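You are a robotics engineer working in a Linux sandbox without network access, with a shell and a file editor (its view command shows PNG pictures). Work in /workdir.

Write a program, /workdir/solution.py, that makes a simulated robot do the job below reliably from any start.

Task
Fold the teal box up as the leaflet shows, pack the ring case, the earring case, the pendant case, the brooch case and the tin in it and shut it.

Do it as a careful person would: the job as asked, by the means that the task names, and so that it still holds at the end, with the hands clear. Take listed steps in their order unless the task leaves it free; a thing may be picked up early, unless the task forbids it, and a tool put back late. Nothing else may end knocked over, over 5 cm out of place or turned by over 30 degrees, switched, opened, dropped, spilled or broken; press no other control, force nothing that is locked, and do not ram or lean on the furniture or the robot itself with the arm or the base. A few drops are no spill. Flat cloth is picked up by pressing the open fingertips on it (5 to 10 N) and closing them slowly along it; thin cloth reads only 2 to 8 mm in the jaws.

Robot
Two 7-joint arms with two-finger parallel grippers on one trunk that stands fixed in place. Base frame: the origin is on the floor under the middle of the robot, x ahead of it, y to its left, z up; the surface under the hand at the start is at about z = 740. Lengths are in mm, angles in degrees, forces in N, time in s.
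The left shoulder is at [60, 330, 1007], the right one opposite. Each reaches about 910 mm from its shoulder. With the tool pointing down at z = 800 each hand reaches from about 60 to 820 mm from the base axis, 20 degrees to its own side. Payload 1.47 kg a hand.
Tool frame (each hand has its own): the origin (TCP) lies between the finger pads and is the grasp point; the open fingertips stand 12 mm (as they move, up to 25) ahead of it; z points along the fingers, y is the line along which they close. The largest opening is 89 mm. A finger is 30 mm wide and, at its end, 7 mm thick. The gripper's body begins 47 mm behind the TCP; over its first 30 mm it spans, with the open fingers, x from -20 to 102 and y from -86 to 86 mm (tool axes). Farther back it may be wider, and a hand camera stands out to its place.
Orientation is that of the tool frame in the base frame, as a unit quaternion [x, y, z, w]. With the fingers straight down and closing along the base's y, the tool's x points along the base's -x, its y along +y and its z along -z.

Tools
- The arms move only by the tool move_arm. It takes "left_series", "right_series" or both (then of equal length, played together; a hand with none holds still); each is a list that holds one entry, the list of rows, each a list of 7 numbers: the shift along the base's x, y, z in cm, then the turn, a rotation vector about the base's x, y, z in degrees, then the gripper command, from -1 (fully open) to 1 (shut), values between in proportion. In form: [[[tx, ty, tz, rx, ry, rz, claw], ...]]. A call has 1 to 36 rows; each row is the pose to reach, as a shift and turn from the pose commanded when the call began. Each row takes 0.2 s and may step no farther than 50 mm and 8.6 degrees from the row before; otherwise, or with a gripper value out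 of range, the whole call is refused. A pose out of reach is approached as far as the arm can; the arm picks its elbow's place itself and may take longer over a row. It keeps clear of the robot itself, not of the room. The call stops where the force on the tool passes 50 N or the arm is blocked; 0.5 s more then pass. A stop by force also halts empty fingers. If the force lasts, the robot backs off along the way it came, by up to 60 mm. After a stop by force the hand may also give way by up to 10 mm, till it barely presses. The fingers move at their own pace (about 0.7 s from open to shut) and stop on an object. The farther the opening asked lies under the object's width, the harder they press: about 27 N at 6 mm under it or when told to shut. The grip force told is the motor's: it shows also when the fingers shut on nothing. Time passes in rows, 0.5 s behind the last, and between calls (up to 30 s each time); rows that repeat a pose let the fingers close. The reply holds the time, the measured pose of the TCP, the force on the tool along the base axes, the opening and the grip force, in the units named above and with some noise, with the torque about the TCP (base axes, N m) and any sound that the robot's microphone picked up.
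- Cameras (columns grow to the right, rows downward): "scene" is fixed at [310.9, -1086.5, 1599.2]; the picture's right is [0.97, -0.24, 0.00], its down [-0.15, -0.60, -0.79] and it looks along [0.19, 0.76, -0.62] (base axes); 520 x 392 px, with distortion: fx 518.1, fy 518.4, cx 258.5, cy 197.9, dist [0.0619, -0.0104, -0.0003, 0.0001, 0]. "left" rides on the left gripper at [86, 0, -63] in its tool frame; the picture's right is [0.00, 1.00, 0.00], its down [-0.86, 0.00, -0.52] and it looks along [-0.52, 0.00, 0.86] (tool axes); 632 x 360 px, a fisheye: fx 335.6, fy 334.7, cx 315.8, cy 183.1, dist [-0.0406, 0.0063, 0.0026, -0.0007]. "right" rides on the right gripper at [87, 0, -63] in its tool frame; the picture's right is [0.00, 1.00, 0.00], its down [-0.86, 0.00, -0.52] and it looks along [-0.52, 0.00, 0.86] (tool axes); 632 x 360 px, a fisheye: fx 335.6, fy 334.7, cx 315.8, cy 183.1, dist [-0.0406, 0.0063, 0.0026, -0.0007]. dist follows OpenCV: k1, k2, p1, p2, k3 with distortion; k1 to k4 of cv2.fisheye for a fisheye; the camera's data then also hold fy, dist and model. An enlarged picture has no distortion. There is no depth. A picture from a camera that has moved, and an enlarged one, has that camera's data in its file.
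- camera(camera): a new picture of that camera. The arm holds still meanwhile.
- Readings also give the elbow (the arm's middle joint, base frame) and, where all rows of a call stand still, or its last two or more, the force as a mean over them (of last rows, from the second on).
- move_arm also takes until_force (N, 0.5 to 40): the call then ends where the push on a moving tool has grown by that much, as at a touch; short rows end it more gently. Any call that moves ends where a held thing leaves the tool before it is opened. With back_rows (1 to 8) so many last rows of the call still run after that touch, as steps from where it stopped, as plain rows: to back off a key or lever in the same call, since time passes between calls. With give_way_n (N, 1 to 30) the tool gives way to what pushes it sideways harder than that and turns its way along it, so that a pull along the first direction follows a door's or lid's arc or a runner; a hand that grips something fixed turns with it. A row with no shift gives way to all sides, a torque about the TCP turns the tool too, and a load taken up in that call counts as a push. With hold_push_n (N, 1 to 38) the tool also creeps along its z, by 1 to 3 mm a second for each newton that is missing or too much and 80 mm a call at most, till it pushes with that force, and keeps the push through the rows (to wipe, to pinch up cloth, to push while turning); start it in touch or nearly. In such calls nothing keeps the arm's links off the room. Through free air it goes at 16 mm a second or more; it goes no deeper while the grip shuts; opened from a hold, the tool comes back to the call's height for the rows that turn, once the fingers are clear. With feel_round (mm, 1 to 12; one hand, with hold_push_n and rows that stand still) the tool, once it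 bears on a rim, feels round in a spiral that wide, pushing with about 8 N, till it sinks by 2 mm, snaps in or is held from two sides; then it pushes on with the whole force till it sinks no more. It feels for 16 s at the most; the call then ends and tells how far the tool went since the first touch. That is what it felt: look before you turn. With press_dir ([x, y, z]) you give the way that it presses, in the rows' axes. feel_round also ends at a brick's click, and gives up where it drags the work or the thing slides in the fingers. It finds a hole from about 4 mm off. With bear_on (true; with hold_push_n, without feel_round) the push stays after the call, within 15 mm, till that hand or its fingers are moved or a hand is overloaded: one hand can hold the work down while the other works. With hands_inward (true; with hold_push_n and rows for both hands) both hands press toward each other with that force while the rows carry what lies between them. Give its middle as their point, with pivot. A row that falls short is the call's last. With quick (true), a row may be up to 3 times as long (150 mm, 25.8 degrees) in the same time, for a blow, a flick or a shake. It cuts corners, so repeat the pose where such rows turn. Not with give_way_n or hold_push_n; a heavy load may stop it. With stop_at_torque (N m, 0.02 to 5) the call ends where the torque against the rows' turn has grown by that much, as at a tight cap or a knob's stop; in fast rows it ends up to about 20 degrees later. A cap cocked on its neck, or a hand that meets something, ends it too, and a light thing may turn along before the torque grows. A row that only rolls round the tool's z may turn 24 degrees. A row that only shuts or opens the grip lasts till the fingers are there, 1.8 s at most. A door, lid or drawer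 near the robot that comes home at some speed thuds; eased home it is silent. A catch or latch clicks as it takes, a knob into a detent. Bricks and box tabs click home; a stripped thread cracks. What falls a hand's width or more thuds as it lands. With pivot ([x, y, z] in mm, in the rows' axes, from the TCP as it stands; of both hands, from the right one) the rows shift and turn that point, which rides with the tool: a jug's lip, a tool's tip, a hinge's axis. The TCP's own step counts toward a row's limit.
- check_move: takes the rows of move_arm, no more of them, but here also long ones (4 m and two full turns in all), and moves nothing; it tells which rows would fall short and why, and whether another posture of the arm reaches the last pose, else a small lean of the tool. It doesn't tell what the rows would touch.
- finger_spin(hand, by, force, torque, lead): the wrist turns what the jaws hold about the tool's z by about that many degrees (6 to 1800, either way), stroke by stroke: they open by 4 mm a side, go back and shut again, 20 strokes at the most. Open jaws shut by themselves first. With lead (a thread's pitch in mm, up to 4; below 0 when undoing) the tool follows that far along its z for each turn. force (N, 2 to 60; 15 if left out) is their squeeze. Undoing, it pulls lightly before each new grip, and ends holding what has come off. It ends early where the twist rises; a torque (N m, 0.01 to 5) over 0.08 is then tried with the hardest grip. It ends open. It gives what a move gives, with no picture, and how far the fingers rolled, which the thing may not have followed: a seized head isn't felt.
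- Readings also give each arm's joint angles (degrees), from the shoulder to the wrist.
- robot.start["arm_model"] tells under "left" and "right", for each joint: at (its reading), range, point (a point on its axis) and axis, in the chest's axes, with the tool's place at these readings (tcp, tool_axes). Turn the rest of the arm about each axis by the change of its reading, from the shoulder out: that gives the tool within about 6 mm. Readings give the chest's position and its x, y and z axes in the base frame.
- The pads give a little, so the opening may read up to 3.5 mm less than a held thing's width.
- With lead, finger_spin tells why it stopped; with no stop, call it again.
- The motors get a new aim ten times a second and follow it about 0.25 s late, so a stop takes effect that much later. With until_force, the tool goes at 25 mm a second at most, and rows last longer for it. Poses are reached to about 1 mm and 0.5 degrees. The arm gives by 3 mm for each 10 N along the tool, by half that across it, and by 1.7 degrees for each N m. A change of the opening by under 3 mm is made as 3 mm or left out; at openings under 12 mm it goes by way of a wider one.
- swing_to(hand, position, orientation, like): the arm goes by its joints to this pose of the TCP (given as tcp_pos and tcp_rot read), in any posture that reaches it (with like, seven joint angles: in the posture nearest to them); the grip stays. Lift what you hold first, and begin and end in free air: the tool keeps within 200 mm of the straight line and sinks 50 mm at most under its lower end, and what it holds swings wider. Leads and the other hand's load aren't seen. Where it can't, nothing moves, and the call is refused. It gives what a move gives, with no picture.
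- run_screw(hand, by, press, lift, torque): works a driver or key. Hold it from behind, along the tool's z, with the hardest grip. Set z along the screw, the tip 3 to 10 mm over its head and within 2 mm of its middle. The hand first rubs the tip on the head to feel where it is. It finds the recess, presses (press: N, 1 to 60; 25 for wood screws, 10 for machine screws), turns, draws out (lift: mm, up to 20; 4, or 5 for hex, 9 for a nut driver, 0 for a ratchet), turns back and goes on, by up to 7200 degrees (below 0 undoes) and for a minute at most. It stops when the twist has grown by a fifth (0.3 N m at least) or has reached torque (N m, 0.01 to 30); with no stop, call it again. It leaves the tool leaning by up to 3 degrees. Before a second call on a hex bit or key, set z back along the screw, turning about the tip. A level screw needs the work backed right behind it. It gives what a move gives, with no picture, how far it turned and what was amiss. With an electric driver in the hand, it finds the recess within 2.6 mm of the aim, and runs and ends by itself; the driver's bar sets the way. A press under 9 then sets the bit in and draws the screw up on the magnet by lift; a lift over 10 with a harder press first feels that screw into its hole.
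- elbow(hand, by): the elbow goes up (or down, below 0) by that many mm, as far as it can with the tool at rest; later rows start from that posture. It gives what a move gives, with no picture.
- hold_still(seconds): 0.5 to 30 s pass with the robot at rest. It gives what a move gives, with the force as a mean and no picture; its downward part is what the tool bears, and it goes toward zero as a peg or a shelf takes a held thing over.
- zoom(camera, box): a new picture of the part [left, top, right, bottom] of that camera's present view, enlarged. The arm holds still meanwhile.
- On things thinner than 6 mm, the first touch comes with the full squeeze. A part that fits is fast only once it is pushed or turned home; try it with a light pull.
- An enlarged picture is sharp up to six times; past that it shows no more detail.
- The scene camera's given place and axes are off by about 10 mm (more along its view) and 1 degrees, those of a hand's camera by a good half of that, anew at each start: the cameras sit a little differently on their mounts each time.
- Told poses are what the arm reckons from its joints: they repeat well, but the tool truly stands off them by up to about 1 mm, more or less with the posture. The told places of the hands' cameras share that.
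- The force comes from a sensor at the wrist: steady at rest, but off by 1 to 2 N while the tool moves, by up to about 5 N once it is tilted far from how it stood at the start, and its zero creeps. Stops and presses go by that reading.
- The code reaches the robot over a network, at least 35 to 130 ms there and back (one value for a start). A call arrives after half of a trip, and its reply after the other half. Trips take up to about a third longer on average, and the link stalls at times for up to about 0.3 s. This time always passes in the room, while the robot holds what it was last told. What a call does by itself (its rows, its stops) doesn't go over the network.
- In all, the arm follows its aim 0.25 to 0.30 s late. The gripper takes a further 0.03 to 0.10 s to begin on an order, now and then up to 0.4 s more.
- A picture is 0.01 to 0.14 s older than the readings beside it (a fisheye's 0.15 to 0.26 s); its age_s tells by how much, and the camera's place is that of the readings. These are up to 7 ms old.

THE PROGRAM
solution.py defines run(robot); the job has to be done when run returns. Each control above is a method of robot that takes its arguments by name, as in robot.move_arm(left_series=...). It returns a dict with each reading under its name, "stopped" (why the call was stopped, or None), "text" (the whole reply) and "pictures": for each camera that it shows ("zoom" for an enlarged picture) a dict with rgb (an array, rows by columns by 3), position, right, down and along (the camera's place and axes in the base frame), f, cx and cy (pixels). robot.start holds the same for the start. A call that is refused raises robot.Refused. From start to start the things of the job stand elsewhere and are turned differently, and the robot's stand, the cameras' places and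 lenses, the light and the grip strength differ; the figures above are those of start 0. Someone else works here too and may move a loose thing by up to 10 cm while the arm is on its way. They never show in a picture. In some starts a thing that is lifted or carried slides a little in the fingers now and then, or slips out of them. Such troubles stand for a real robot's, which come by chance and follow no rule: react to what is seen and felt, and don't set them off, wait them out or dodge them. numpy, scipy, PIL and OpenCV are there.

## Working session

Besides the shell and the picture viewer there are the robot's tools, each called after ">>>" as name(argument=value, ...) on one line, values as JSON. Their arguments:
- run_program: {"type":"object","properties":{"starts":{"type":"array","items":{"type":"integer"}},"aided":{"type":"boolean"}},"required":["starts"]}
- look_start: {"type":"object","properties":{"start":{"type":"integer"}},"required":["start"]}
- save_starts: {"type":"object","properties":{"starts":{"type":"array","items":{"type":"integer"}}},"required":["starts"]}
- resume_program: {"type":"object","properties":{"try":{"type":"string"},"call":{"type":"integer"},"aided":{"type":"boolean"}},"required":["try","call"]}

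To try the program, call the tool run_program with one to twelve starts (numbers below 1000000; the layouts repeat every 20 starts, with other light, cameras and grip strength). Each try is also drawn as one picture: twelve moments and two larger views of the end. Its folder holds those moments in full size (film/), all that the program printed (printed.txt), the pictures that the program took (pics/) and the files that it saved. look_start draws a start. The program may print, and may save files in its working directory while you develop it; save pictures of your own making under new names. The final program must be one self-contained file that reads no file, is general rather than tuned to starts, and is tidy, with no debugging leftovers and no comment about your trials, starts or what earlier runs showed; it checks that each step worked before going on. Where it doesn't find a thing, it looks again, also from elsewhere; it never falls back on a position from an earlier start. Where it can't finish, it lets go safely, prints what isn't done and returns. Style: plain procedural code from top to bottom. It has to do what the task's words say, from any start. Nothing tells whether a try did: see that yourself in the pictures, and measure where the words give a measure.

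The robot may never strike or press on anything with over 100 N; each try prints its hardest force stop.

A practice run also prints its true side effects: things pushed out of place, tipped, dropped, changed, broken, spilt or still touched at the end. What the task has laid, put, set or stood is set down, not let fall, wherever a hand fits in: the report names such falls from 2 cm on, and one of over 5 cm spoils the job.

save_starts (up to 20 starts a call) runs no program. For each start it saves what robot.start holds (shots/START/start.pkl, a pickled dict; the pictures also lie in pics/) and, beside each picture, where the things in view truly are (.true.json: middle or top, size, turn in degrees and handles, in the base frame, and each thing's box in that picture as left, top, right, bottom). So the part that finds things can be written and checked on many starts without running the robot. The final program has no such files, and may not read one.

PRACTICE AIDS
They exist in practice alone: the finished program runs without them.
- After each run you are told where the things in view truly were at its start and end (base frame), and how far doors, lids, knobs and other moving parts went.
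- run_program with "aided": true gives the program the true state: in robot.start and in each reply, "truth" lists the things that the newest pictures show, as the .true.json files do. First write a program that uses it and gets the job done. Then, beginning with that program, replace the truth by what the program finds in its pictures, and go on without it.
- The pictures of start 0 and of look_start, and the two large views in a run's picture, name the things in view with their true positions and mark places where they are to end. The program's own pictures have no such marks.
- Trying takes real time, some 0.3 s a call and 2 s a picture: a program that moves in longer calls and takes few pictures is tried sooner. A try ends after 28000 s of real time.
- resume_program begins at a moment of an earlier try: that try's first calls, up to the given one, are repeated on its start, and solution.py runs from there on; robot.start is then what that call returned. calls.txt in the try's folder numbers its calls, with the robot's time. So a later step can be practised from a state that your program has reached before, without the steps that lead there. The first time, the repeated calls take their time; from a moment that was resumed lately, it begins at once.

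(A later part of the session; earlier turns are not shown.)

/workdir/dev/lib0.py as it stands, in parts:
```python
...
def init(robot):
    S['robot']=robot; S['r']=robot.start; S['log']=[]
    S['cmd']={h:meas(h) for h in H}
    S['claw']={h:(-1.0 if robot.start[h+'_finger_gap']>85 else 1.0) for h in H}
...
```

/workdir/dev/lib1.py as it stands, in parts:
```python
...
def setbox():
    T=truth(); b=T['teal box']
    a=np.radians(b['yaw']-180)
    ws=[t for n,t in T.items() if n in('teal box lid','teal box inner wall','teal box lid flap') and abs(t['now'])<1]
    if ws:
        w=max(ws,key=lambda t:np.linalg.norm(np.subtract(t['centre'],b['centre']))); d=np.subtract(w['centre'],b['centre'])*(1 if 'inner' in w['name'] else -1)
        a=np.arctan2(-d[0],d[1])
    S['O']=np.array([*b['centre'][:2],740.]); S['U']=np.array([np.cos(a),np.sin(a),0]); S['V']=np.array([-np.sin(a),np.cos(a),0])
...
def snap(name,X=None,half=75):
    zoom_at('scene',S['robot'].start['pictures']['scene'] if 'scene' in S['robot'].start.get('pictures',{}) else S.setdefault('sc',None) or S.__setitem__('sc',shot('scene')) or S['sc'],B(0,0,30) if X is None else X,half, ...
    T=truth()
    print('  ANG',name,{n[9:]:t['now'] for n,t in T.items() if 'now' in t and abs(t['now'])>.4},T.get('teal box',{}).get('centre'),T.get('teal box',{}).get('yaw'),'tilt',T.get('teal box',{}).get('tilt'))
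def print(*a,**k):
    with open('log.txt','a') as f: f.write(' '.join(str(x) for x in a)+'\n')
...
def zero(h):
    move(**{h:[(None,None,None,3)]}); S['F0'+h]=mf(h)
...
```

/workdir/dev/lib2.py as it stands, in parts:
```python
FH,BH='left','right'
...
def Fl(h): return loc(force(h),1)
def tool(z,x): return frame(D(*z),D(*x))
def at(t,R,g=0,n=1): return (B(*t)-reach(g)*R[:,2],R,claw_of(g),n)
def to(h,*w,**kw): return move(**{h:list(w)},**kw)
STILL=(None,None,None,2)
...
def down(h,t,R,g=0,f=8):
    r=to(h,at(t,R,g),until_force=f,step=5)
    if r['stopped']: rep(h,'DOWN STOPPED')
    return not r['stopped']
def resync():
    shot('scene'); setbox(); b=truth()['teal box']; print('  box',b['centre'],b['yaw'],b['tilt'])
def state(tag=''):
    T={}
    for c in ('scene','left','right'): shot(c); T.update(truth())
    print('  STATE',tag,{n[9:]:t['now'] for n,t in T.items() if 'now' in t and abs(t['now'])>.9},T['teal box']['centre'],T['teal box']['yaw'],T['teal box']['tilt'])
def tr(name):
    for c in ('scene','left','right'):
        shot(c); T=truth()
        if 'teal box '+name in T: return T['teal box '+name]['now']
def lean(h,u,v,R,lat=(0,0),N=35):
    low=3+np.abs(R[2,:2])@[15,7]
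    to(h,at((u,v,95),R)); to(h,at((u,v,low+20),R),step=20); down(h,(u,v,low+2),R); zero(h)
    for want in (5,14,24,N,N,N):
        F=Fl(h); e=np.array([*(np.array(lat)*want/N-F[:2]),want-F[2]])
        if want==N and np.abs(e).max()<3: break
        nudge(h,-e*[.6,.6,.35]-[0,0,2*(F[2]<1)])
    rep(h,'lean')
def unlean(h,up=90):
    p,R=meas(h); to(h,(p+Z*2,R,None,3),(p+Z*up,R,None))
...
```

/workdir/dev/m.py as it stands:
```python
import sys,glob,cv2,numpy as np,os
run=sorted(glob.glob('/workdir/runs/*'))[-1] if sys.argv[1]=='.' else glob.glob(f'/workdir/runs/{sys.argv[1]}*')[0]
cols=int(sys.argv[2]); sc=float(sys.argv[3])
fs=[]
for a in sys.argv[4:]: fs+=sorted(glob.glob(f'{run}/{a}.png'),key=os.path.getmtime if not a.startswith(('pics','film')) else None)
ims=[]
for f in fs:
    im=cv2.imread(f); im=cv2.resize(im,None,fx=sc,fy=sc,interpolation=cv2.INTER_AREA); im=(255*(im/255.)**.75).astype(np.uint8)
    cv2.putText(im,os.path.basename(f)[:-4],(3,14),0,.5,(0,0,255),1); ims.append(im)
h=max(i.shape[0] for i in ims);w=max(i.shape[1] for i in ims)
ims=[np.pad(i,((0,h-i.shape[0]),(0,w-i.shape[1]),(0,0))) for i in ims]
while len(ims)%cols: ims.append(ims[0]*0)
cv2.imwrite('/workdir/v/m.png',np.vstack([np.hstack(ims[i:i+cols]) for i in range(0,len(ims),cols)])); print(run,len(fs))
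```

View /workdir/v/leaf.png

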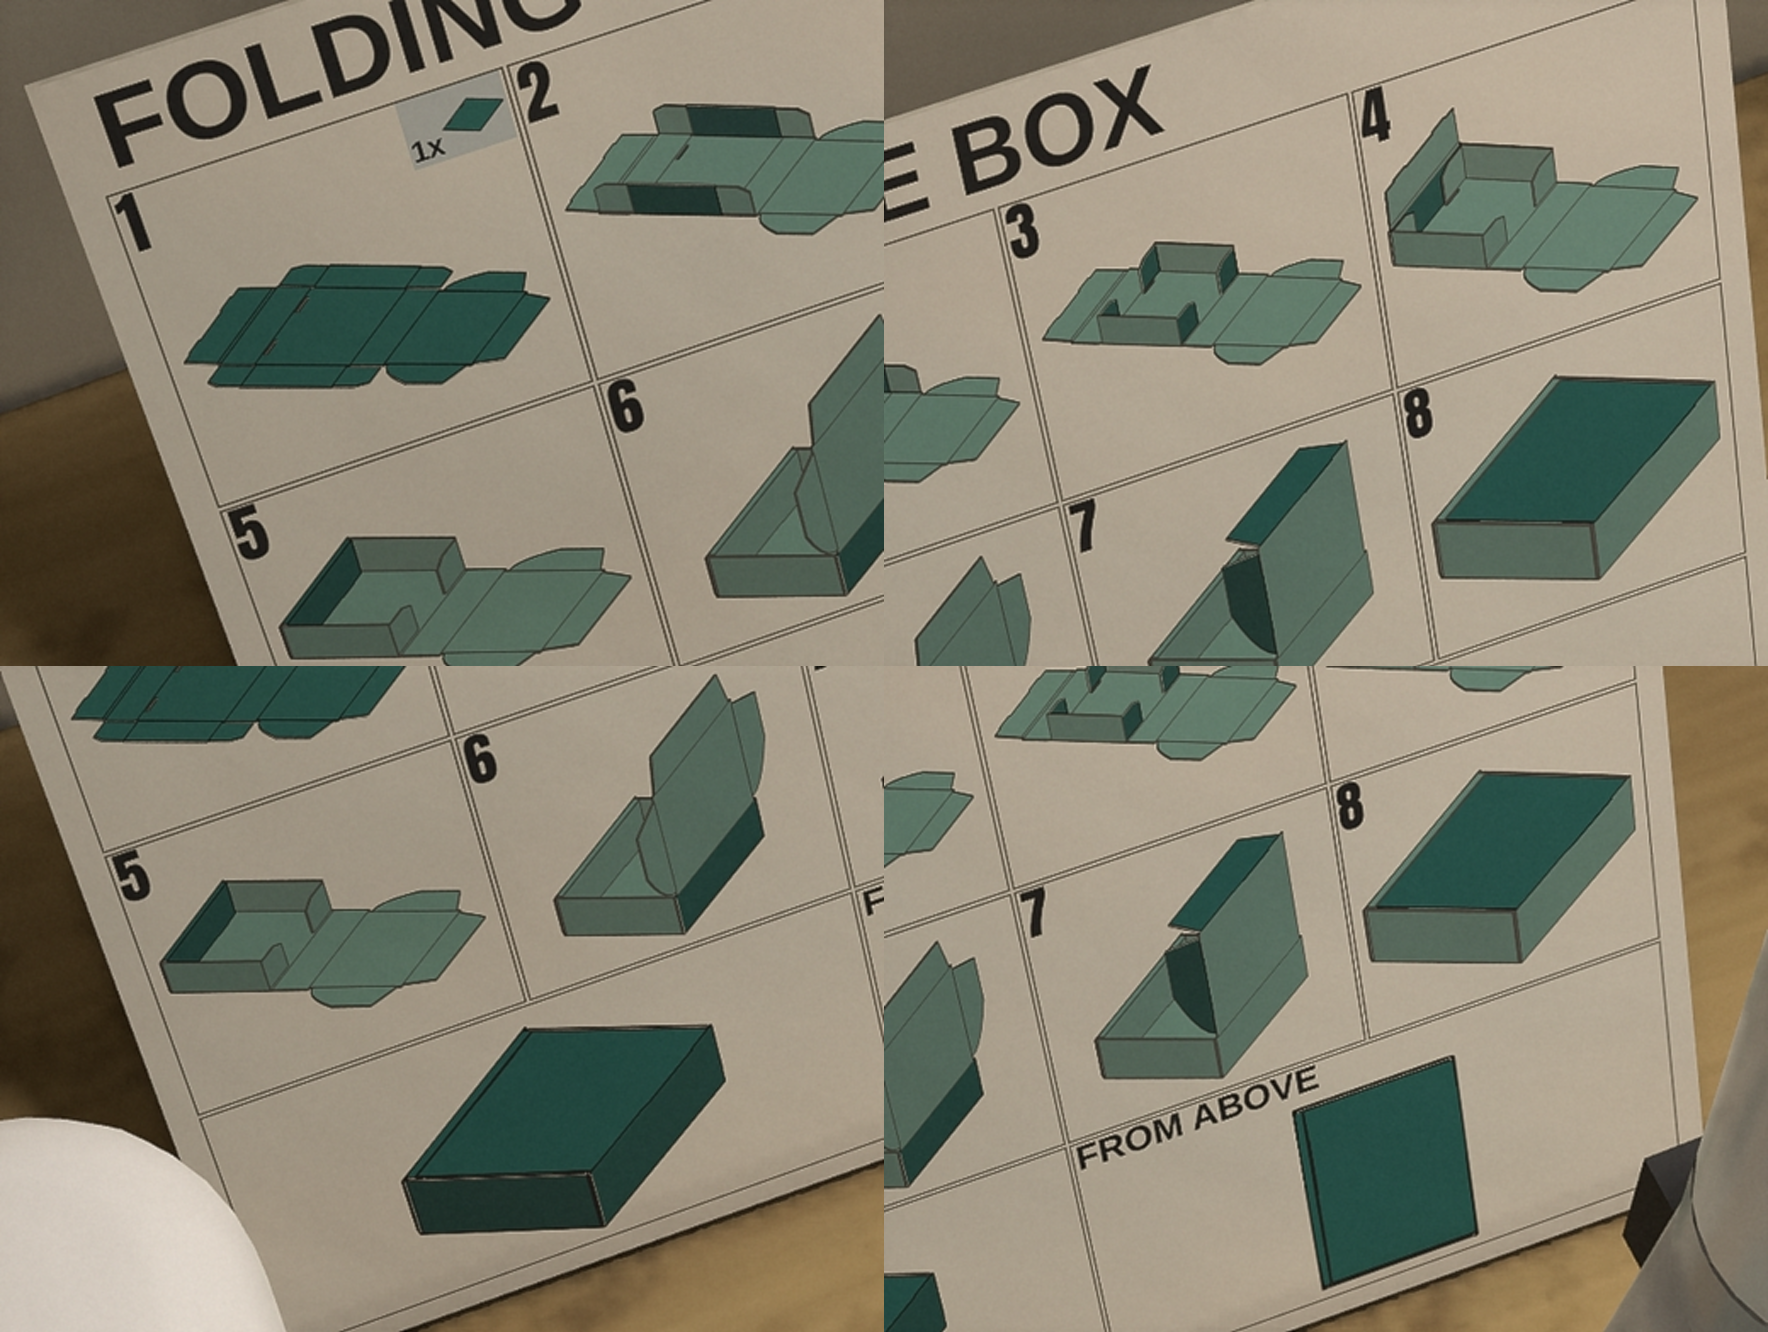

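View /workdir/v/blank.png

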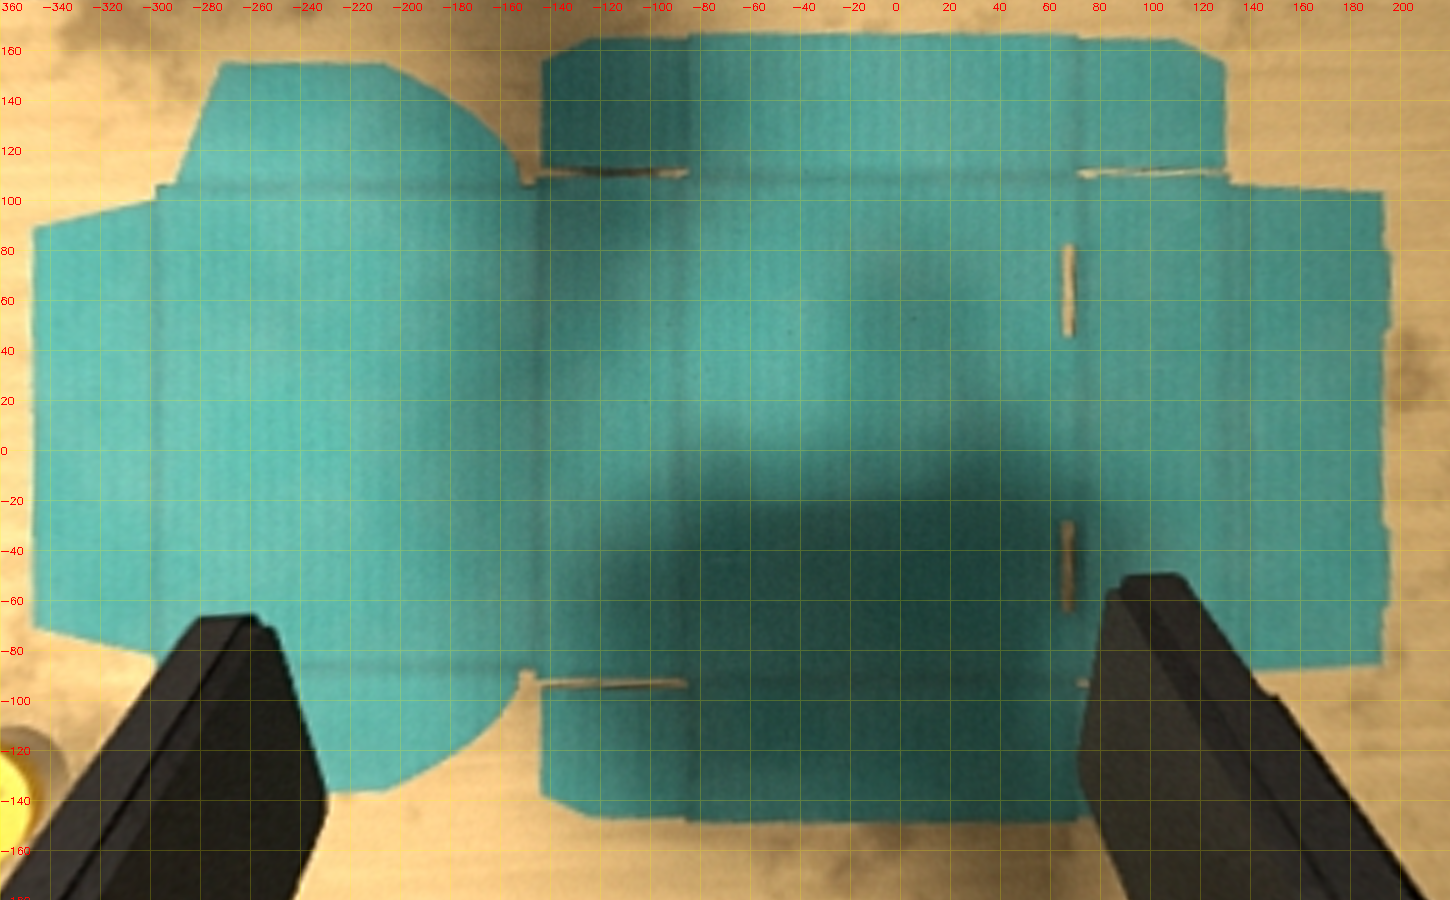

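View /workdir/v/grip.png

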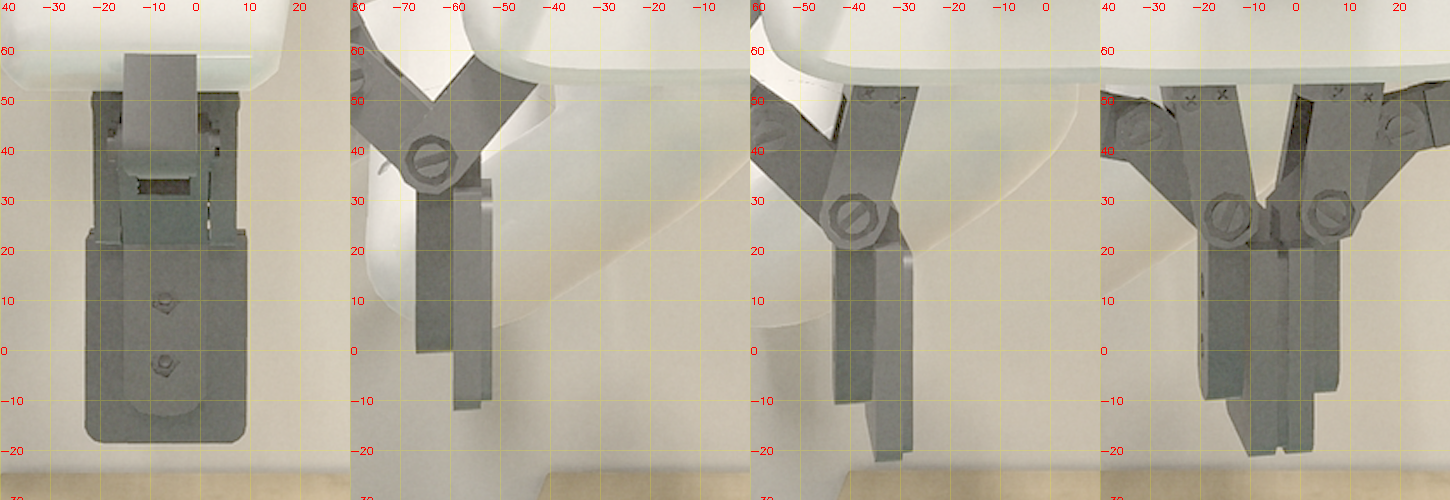

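```bash
cd /workdir; python3 - <<'E'
import json,numpy as np,glob
for s in range(20):
    T={}
    for f in glob.glob(f'shots/{s}/pics/*.true.json'):
        for t in json.load(open(f))['things']: T[t['name']]=t
    b=T['teal box']; a=np.radians(b['yaw']-180)
    O=np.array(b['centre'][:2]);U=np.array([np.cos(a),np.sin(a)]);V=np.array([-np.sin(a),np.cos(a)])
    o=''
    for n in ('ring case','earring case','pendant case','brooch case','tin'):
        if n in T:
            d=np.array(T[n]['centre'][:2]); o+=f" {n[:4]}({d[0]:.0f},{d[1]:.0f}|{(d-O)@U:.0f},{(d-O)@V:.0f})"
    print(s,b['centre'][:2],round((b['yaw'])%360-180),o,[n for n in T if not n.startswith('teal') and 'case' not in n and n!='tin'][:0])
E
```

```text
0 [536.0, 15.0] -3  ring(496,320|-56,302) earr(749,296|198,292) pend(498,411|-59,393) broo(573,-449|61,-461) tin(664,-342|147,-350) []
1 [453.0, 142.0] -36  ring(555,439|-92,300) earr(405,417|-200,194) pend(384,560|-302,298) broo(514,-178|237,-223) tin(336,-277|152,-408) []
2 [588.0, -73.0] -23  ring(519,265|-196,284) earr(456,370|-295,356) pend(700,304|-44,391) broo(563,-498|143,-401) tin(672,-435|219,-300) []
3 [400.0, 26.0] -15  ring(444,294|-27,270) earr(288,250|-166,187) pend(439,450|-72,420) broo(353,-396|64,-420) tin(625,-221|281,-180) []
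4 [460.0, -3.0] -3  ring(637,226|165,238) earr(371,267|-103,265) pend(543,330|65,337) broo(317,-428|-121,-432) tin(581,-401|142,-391) []
5 [530.0, -30.0] -16  ring(580,345|-55,374) earr(472,257|-135,260) pend(761,92|188,181) broo(650,-489|242,-408) tin(493,-461|83,-425) []
6 [469.0, 32.0] 10  ring(411,324|-6,298) earr(678,279|249,207) pend(483,422|82,382) broo(647,-339|111,-396) tin(653,-247|133,-307) []
7 [437.0, 48.0] 13  ring(443,479|103,419) earr(617,229|216,136) pend(685,365|313,253) broo(419,-348|-107,-382) tin(552,-414|8,-476) []
8 [459.0, 77.0] -31  ring(541,325|-57,255) earr(349,383|-252,206) pend(709,295|102,316) broo(451,-358|217,-377) tin(561,-358|311,-320) []
9 [440.0, 136.0] 3  ring(339,507|-81,376) earr(260,360|-168,233) pend(582,417|157,273) broo(378,-307|-85,-439) tin(503,-321|39,-460) []
10 [528.0, 46.0] -22  ring(457,278|-153,189) earr(526,305|-99,239) pend(683,295|50,289) broo(587,-400|222,-391) tin(433,-405|81,-454) []
11 [443.0, 121.0] 8  ring(557,416|154,276) earr(427,449|30,327) pend(635,248|208,99) broo(564,-309|60,-443) tin(325,-228|-165,-329) []
12 [579.0, -55.0] -174  ring(535,372|-1,-429) earr(696,507|-175,-547) pend(427,357|108,-426) broo(435,-238|162,167) tin(536,-342|73,281) []
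13 [612.0, 1.0] -22  ring(657,426|-117,411) earr(644,281|-75,272) pend(502,246|-194,186) broo(772,-283|255,-203) tin(482,-394|27,-415) []
14 [625.0, 97.0] -9  ring(735,397|62,314) earr(521,460|-160,342) pend(821,387|148,317) broo(638,-311|77,-401) tin(731,-310|168,-385) []
15 [590.0, -18.0] -13  ring(464,269|-187,251) earr(612,324|-55,338) pend(805,202|160,263) broo(624,-416|123,-380) tin(742,-505|258,-440) []
16 [372.0, 113.0] 14  ring(565,391|255,223) earr(477,438|181,290) pend(662,388|348,197) broo(358,-344|-124,-440) tin(463,-275|-6,-398) []
17 [562.0, -4.0] -171  ring(654,409|-155,-394) earr(428,422|66,-442) pend(804,328|-291,-290) broo(424,-283|180,254) tin(567,-428|61,420) []
18 [563.0, -13.0] -21  ring(548,330|-137,315) earr(770,236|104,307) pend(702,402|-19,437) broo(864,-341|399,-198) tin(715,-340|259,-251) []
19 [476.0, 45.0] -13  ring(626,409|64,388) earr(428,346|-114,282) pend(691,266|160,264) broo(488,-372|105,-404) tin(650,-287|244,-284) []
```

View /workdir/v/all_scene.png

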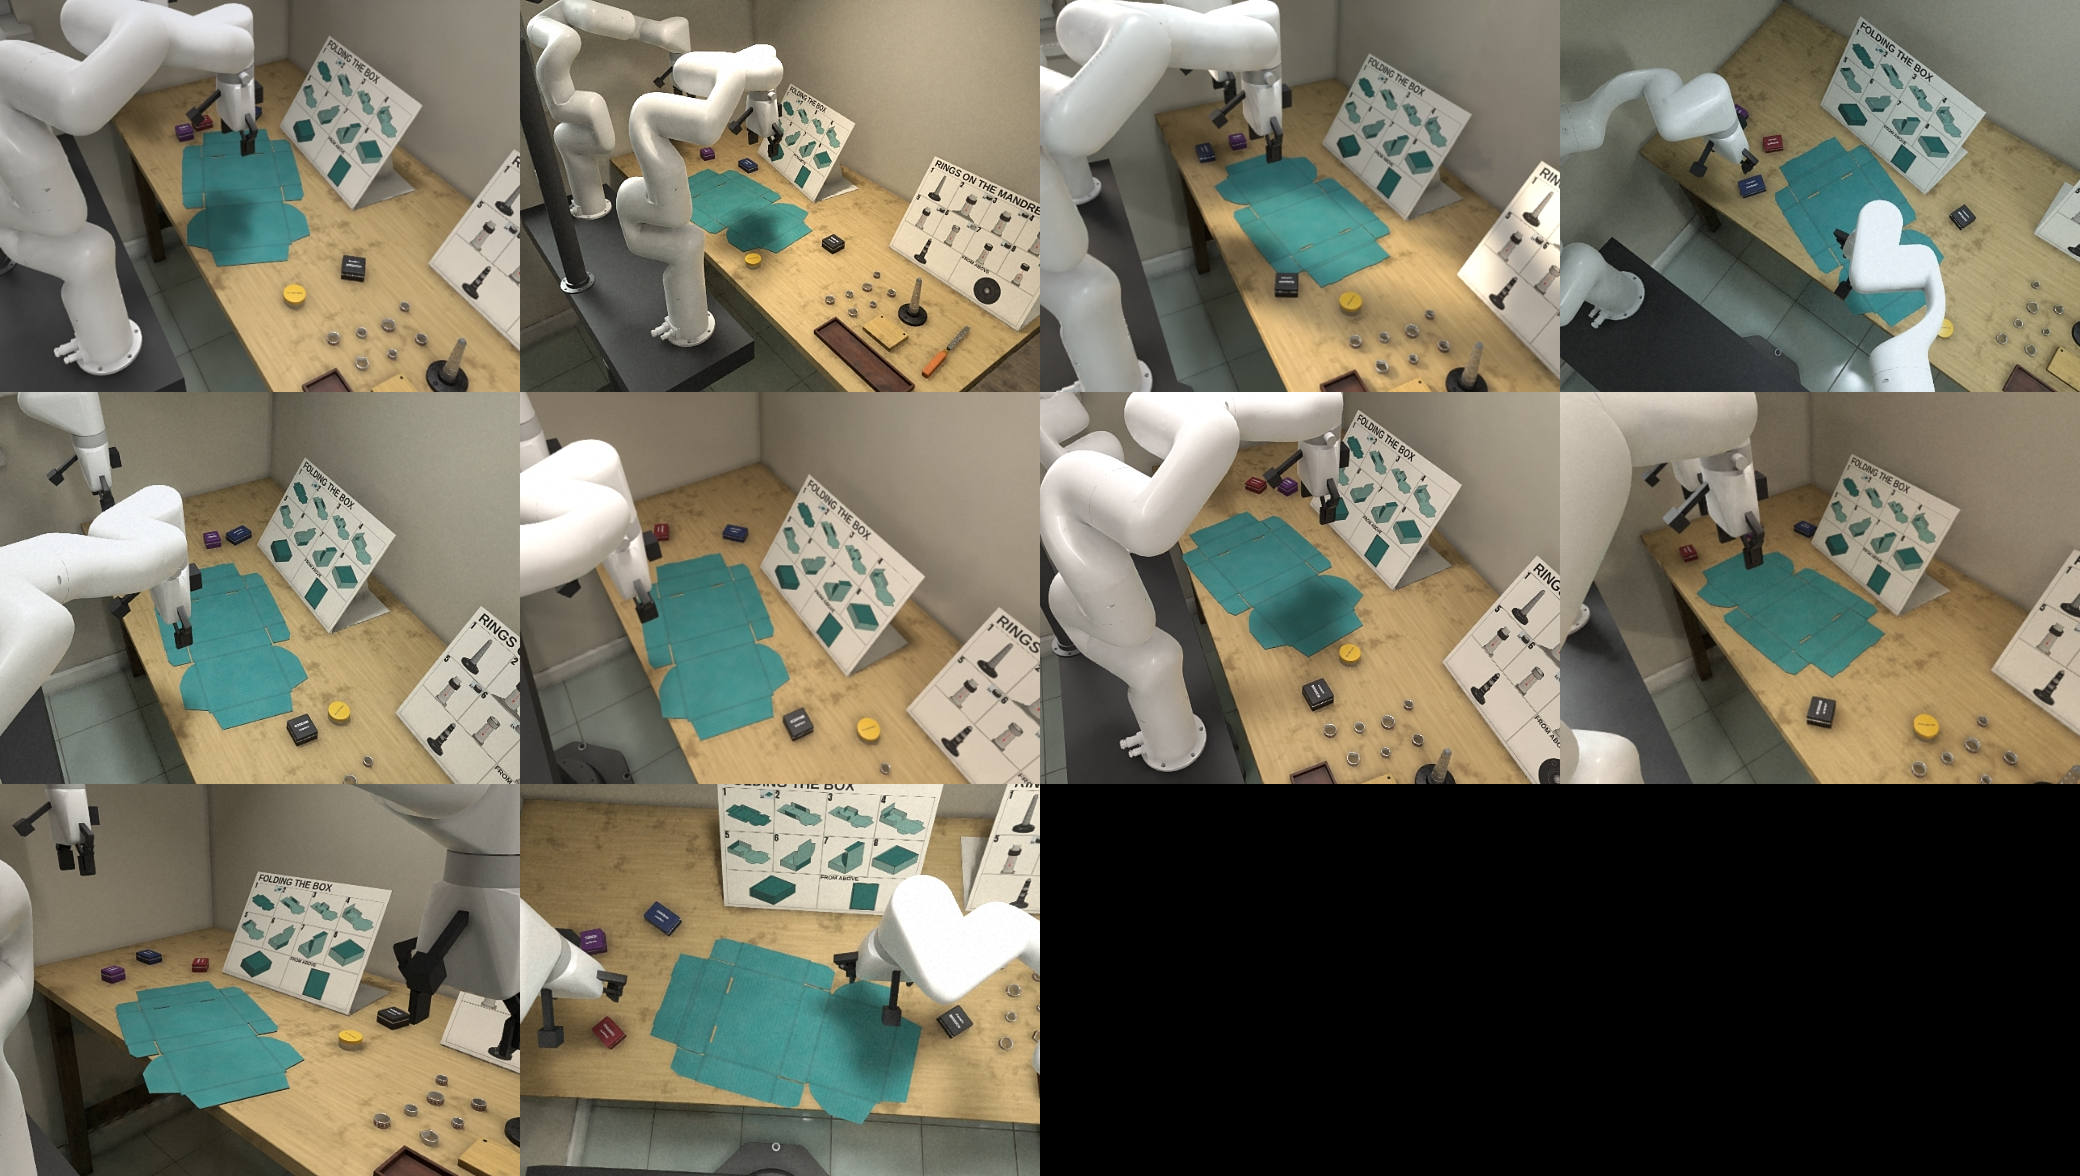

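```bash
cd /workdir; cut -c1-110 runs/011_start0/calls.txt | sed -n 85,115p
```

```text
85 144.1 s camera
86 145.4 s move_arm
87 148.9 s move_arm
88 150.1 s move_arm
89 152.3 s move_arm
90 152.4 s camera
91 152.5 s camera
92 154.1 s move_arm
93 154.2 s camera
94 154.3 s camera
95 155.9 s move_arm
96 156.0 s camera
97 156.1 s camera
98 157.7 s move_arm
99 157.8 s camera
100 157.9 s camera
101 159.3 s move_arm
102 159.4 s camera
103 159.5 s camera
104 162.5 s move_arm
105 162.6 s camera
106 163.6 s move_arm
107 165.8 s move_arm
108 169.3 s move_arm
109 170.5 s move_arm
110 172.7 s move_arm
111 172.8 s camera
112 172.9 s camera
113 174.5 s move_arm
114 174.6 s camera
115 174.7 s camera
```

```bash
cd /workdir; cat > dev/e8.py <<'E'
def ear(h,su,sv,lean_,name):
    R=tool((np.tan(np.radians(lean_)),-sv*.3,-1),(0,sv,0))
    P=lambda u,v,z=22:at((su*u,sv*(78.3+v),z),R)
    to(h,P(148,60,100)); down(h,(su*148,sv*138.3,22),R); zero(h)
    for u,v in ((108,60),(95,58),(84,53),(74,45),(66,33),(62,15),(66,-8),(72,-24)):
        to(h,P(u,v),STILL,step=10); print('  ear',u,v,Fl(h).round(1),tr(name),tr(name.split()[0]+' side'))
    to(h,P(64,10),P(60,50),P(60,50,100),step=15); print('  rest',tr(name))
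def run(robot):
    init(robot); setbox()
    RF=tool((0,-.3,-1),(0,1,0)); RB=tool((0,.3,-1),(0,-1,0))
    VF=tool((0,0,-1),(0,1,0)); VB=tool((0,0,-1),(0,-1,0))
    ear(FH,1,1,10,'left front ear')
    to(FH,at((0,150,110),RF))
    ear(FH,-1,1,0,'right front ear')
    to(FH,at((0,150,110),RF)); unlean(BH); to(BH,at((0,-130,110),RB))
    lean(FH,0,30,RF); resync()
    ear(BH,-1,-1,0,'right back ear')
    to(BH,at((0,-150,110),RB))
    ear(BH,1,-1,20,'left back ear')
    to(BH,at((0,-150,110),RB)); unlean(FH); to(FH,at((0,200,120),VF))
    state(); snap('ears',half=90)
E
cat dev/lib0.py dev/lib1.py dev/lib2.py dev/e8.py > solution.py
```

```text
(no output)
```

>>> resume_program(try="011_start0", call=85, aided=true)

```text
start 0: the program ran to its end; ended at 266 s after 147 calls; force stops 0; side effects: none; picture: runs/012_start0/film.png
truly, at the start (base frame, mm): teal box middle [536.0, 15.0, 741.0], turned 177.0 degrees; ring case middle [496.0, 320.0, 756.0], turned 15.0 degrees; teal box inside top [536.0, 14.0, 743.0], turned 177.0 degrees; earring case middle [749.0, 296.0, 753.0], turned 25.0 degrees; pendant case middle [498.0, 411.0, 753.0], turned 91.0 degrees; brooch case middle [573.0, -449.0, 754.0], turned -118.0 degrees; tin middle [664.0, -342.0, 752.0], turned 113.0 degrees; teal box inner wall middle [544.0, 190.0, 741.0], turned to -0.0 degrees (shut 90.0, open 0.0); teal box wall top middle [542.0, 158.0, 741.0], turned to -0.0 degrees (shut 90.0, open 0.0); teal box right front ear middle [410.0, 129.0, 741.0], turned to -0.0 degrees (shut 90.0, open 0.0); teal box front wall middle [541.0, 126.0, 741.0], turned to -0.0 degrees (shut 90.0, open 0.0); teal box right lid wing middle [407.0, -199.0, 741.0], turned to 0.0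 degrees (shut 90.0, open 0.0); teal box right back ear middle [401.0, -86.0, 741.0], turned to 0.0 degrees (shut 90.0, open 0.0); teal box lid middle [526.0, -201.0, 741.0], turned to 0.0 degrees (shut 90.0, open 0.0); teal box back wall middle [531.0, -95.0, 741.0], turned to -0.0 degrees (shut 90.0, open 0.0); teal box left front ear middle [671.0, 117.0, 741.0], turned to -0.0 degrees (shut 90.0, open 0.0)
truly, at the end (base frame, mm): teal box middle [543.0, 18.0, 742.0], turned -176.0 degrees; ring case middle [496.0, 320.0, 756.0], turned 15.0 degrees; earring case middle [749.0, 296.0, 753.0], turned 25.0 degrees; pendant case middle [498.0, 411.0, 753.0], turned 91.0 degrees; brooch case middle [573.0, -449.0, 754.0], turned -118.0 degrees; tin middle [664.0, -342.0, 752.0], turned 113.0 degrees; teal box lid middle [559.0, -198.0, 741.0], turned to 0.0 degrees (shut 90.0, open 0.0); teal box back wall middle [551.0, -93.0, 742.0], turned to -0.0 degrees (shut 90.0, open 0.0); teal box right back ear middle [456.0, -67.0, 782.0], turned to 90.2 degrees (shut 90.0, open 0.0); teal box inner wall middle [529.0, 192.0, 742.0], turned to -0.0 degrees (shut 90.0, open 0.0); teal box wall top middle [532.0, 161.0, 742.0], turned to -0.0 degrees (shut 90.0, open 0.0); teal box right lid wing middle [440.0, -210.0, 742.0], turned to 0.1 degrees (shut 90.0, open 0.0); teal box front wall middle [534.0, 128.0, 742.0], turned to 0.0 degrees (shut 90.0, open 0.0); teal box left front ear middle [627.0, 112.0, 780.0], turned to 71.6 degrees (shut 90.0, open 0.0); teal box left back ear middle [666.0, -81.0, 767.0], turned to 0.0 degrees (shut 90.0, open 0.0); teal box right front ear middle [443.0, 96.0, 781.0], turned to 74.7 degrees (shut 90.0, open 0.0)
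truly, parts that move: teal box inner wall turns from 90 (shut) to 0 (open) degrees: -0 at the start, -0 to -0 on the way, -0 at the end; teal box wall top turns from 90 (shut) to 0 (open) degrees: -0 at the start, -0 to -0 on the way, -0 at the end; teal box right front ear turns from 90 (shut) to 0 (open) degrees: -0 at the start, -0 to 144.2 on the way, 74.7 at the end; teal box front wall turns from 90 (shut) to 0 (open) degrees: -0 at the start, -0 to 0.1 on the way, 0 at the end; teal box right lid wing turns from 90 (shut) to 0 (open) degrees: 0 at the start, 0 to 0.1 on the way, 0.1 at the end; teal box right back ear turns from 90 (shut) to 0 (open) degrees: 0 at the start, 0 to 171.5 on the way, 90.2 at the end; teal box lid turns from 90 (shut) to 0 (open) degrees: 0 at the start, 0 to 0 on the way, 0 at the end; teal box back wall turns from 90 (shut) to 0 (open) degrees: -0 at the start, -0 to -0 on the way, -0 at the end
```

```bash
cd /workdir; dev/L; python3 dev/m.py . 3 1 ears 'film/0[6-9]*' 'film/1[01]*'
```

```text
  ear 108 60 [ 0.6  0.3 -0.1] 21.2 75.6
  ear 95 58 [ 0.7  0.5 -0.1] 29.8 80.2
  ear 84 53 [0.8 0.2 0. ] 41.1 79.8
  ear 74 45 [0.8 0.7 0. ] 53.8 78.2
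  ear 66 33 [0.4 0.6 0.1] 70.0 76.1
  ear 62 15 [0.2 0.8 0.1] 90.6 73.3
  ear 66 -8 [0.1 0.9 0.3] 120.6 67.6
  ear 72 -24 [-0.3  0.8 -0. ] 138.3 61.9
  rest 72.0
  ear 108 60 [-0.3  0.8 -0.3] 16.2 74.9
  ear 95 58 [-0.4  1.5  0.4] 25.3 75.8
  ear 84 53 [-0.3  1.1  0.5] 36.9 76.1
  ear 74 45 [-0.5  1.   0.1] 51.2 76.0
  ear 66 33 [-0.7  0.6  0. ] 69.3 75.7
  ear 62 15 [-0.2  0.8 -0. ] 91.1 74.2
  ear 66 -8 [0.1 0.8 0.2] 124.7 70.6
  ear 72 -24 [0.5 0.5 0.1] 144.2 66.6
  rest 75.1
[lean] t=211.6 l tcp=[-0.3 36.8 30.2] F=[-1.6  0.7 31.1] gap=0.0 
  box [538.0, 13.0, 741.0] -180.0 0
  ear 108 60 [-8.  -0.2  3.8] 5.2 65.8
  ear 95 58 [-10.5  -6.4   6.8] 8.1 65.2
  ear 84 53 [-4.8 -6.7  3.9] 17.6 63.4
  ear 74 45 [-3.4 -6.9  3.4] 34.9 56.0
  ear 66 33 [-3.6 -5.2  7.3] 52.3 56.4
  ear 62 15 [ 0.4 -4.6  4.9] 71.9 59.4
  ear 66 -8 [ 2.5 -3.7  3.7] 143.4 59.3
  ear 72 -24 [ 3.5 -2.8  3.3] 171.5 57.9
  rest 90.3
  ear 108 60 [ 3.7 -0.3 -0.8] 0.0 61.2
  ear 95 58 [ 3.8 -0.2 -0.8] 0.0 61.2
  ear 84 53 [ 3.7 -0.8 -1.1] 0.0 None
  ear 74 45 [ 3.8 -1.2 -0.4] 0.0 None
  ear 66 33 [ 3.3 -2.2  0. ] 0.0 None
  ear 62 15 [ 2.1 -2.9  0.6] 0.0 61.2
  ear 66 -8 [ 1.2 -3.3  1.3] 0.0 61.2
  ear 72 -24 [ 0.9 -3.2  1.4] 0.0 61.2
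  rest 0.0
  STATE  {'right back ear': 90.2, 'left front ear': 71.6, 'right front ear': 74.7} [543.0, 18.0, 742.0] -176.0 0
  ANG ears {'right back ear': 90.2, 'left front ear': 71.6, 'right front ear': 74.7} [543.0, 18.0, 742.0] -176.0 tilt 0
/workdir/runs/012_start0 7
```

View /workdir/v/m.png

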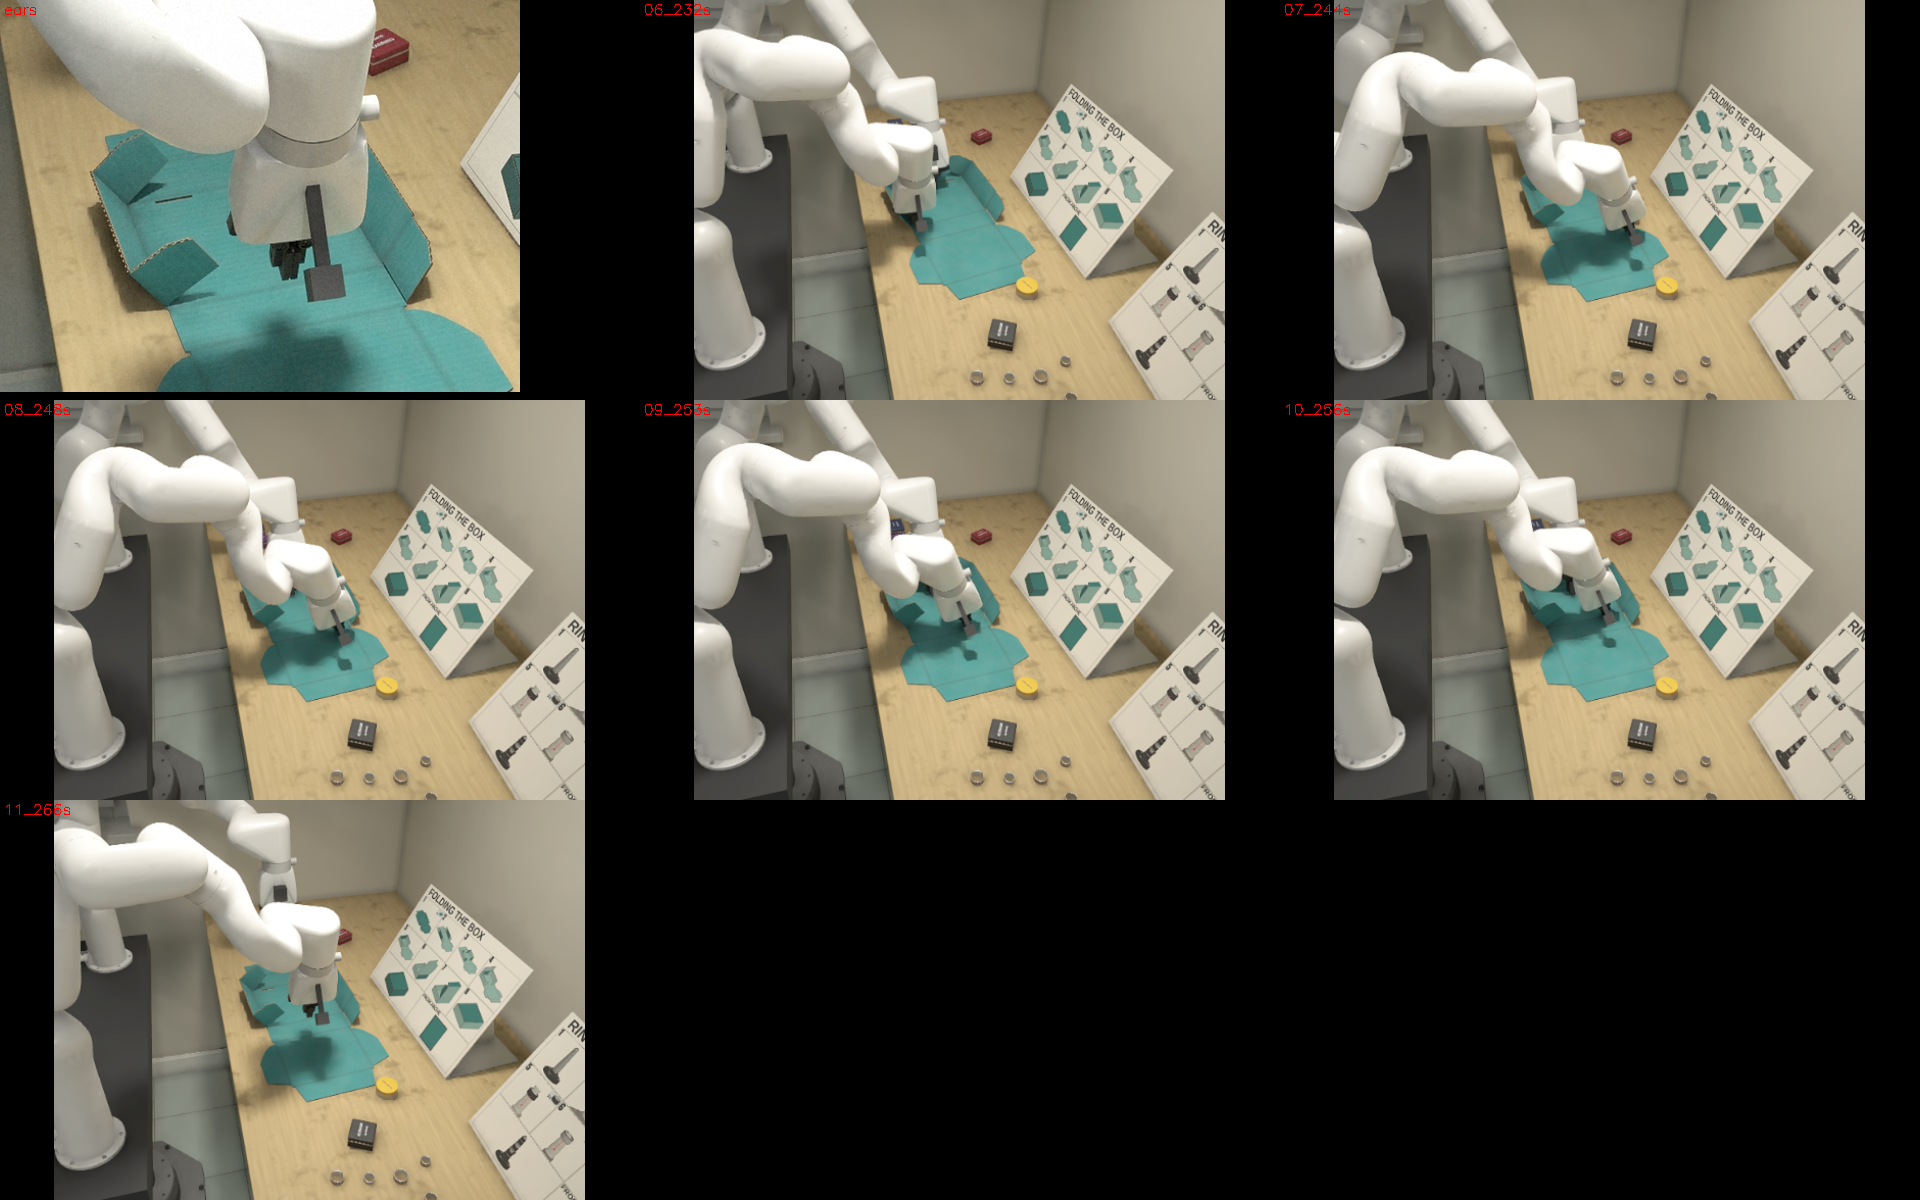

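```bash
cd /workdir; ls runs/012_start0/pics | grep png | tr '\n' ' '; ls runs/012_start0/film; cut -c1-100 runs/012_start0/calls.txt | awk '$2>205 && $2<226' | tr '\n' ';'
```

```text
105_scene.png 111_scene.png 112_scene.png 114_scene.png 115_scene.png 117_scene.png 118_scene.png 120_scene.png 121_scene.png 123_scene.png 124_scene.png 126_scene.png 127_scene.png 129_scene.png 130_scene.png 132_scene.png 133_scene.png 135_scene.png 142_scene.png 143_scene.png 145_scene.png 146_scene.png 148_scene.png 149_scene.png 151_scene.png 152_scene.png 154_scene.png 155_scene.png 157_scene.png 158_scene.png 160_scene.png 161_scene.png 163_scene.png 164_scene.png 166_scene.png 181_scene.png 186_scene.png 187_scene.png 189_scene.png 190_scene.png 192_scene.png 193_scene.png 195_scene.png 196_scene.png 198_scene.png 199_scene.png 201_scene.png 202_scene.png 204_scene.png 205_scene.png 207_scene.png 208_scene.png 210_scene.png 216_scene.png 217_scene.png 218_left.png 219_right.png 221_scene.png 222_scene.png 224_scene.png 225_scene.png 226_left.png 227_right.png 229_scene.png 230_scene.png 231_left.png 232_right.png 234_scene.png 235_scene.png 236_left.png 237_right.png 239_scene.png 240_scene.png 242_scene.png 243_scene.png 245_scene.png 246_scene.png 248_scene.png 252_scene.png 253_left.png 254_right.png 255_zoom.png 00_0s.png
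01_120s.png
02_161s.png
03_186s.png
04_212s.png
05_225s.png
06_232s.png
07_244s.png
08_248s.png
09_253s.png
10_256s.png
11_266s.png
152 205.4 s move_arm;153 206.7 s move_arm;154 207.9 s move_arm;155 209.1 s move_arm;156 210.3 s move_arm;157 211.6 s move_arm;158 211.7 s camera;159 213.2 s move_arm;160 217.0 s move_arm;161 218.2 s move_arm;162 220.1 s move_arm;163 220.2 s camera;164 220.2 s camera;165 221.7 s move_arm;166 221.8 s camera;167 221.8 s camera;168 223.3 s move_arm;169 223.3 s camera;170 223.4 s camera;171 224.9 s move_arm;172 225.0 s camera;173 225.0 s camera;
```

```bash
cd /workdir; python3 - <<'E'
import cv2,numpy as np
ims=[cv2.resize(cv2.imread(f'runs/012_start0/pics/{n}_scene.png')[90:290,130:350],None,fx=3,fy=3,interpolation=cv2.INTER_CUBIC) for n in (181,186,189,192,195,198)]
cv2.imwrite('v/m.png',np.vstack([np.hstack(ims[:3]),np.hstack(ims[3:])]))
E
```

```text
(no output)
```

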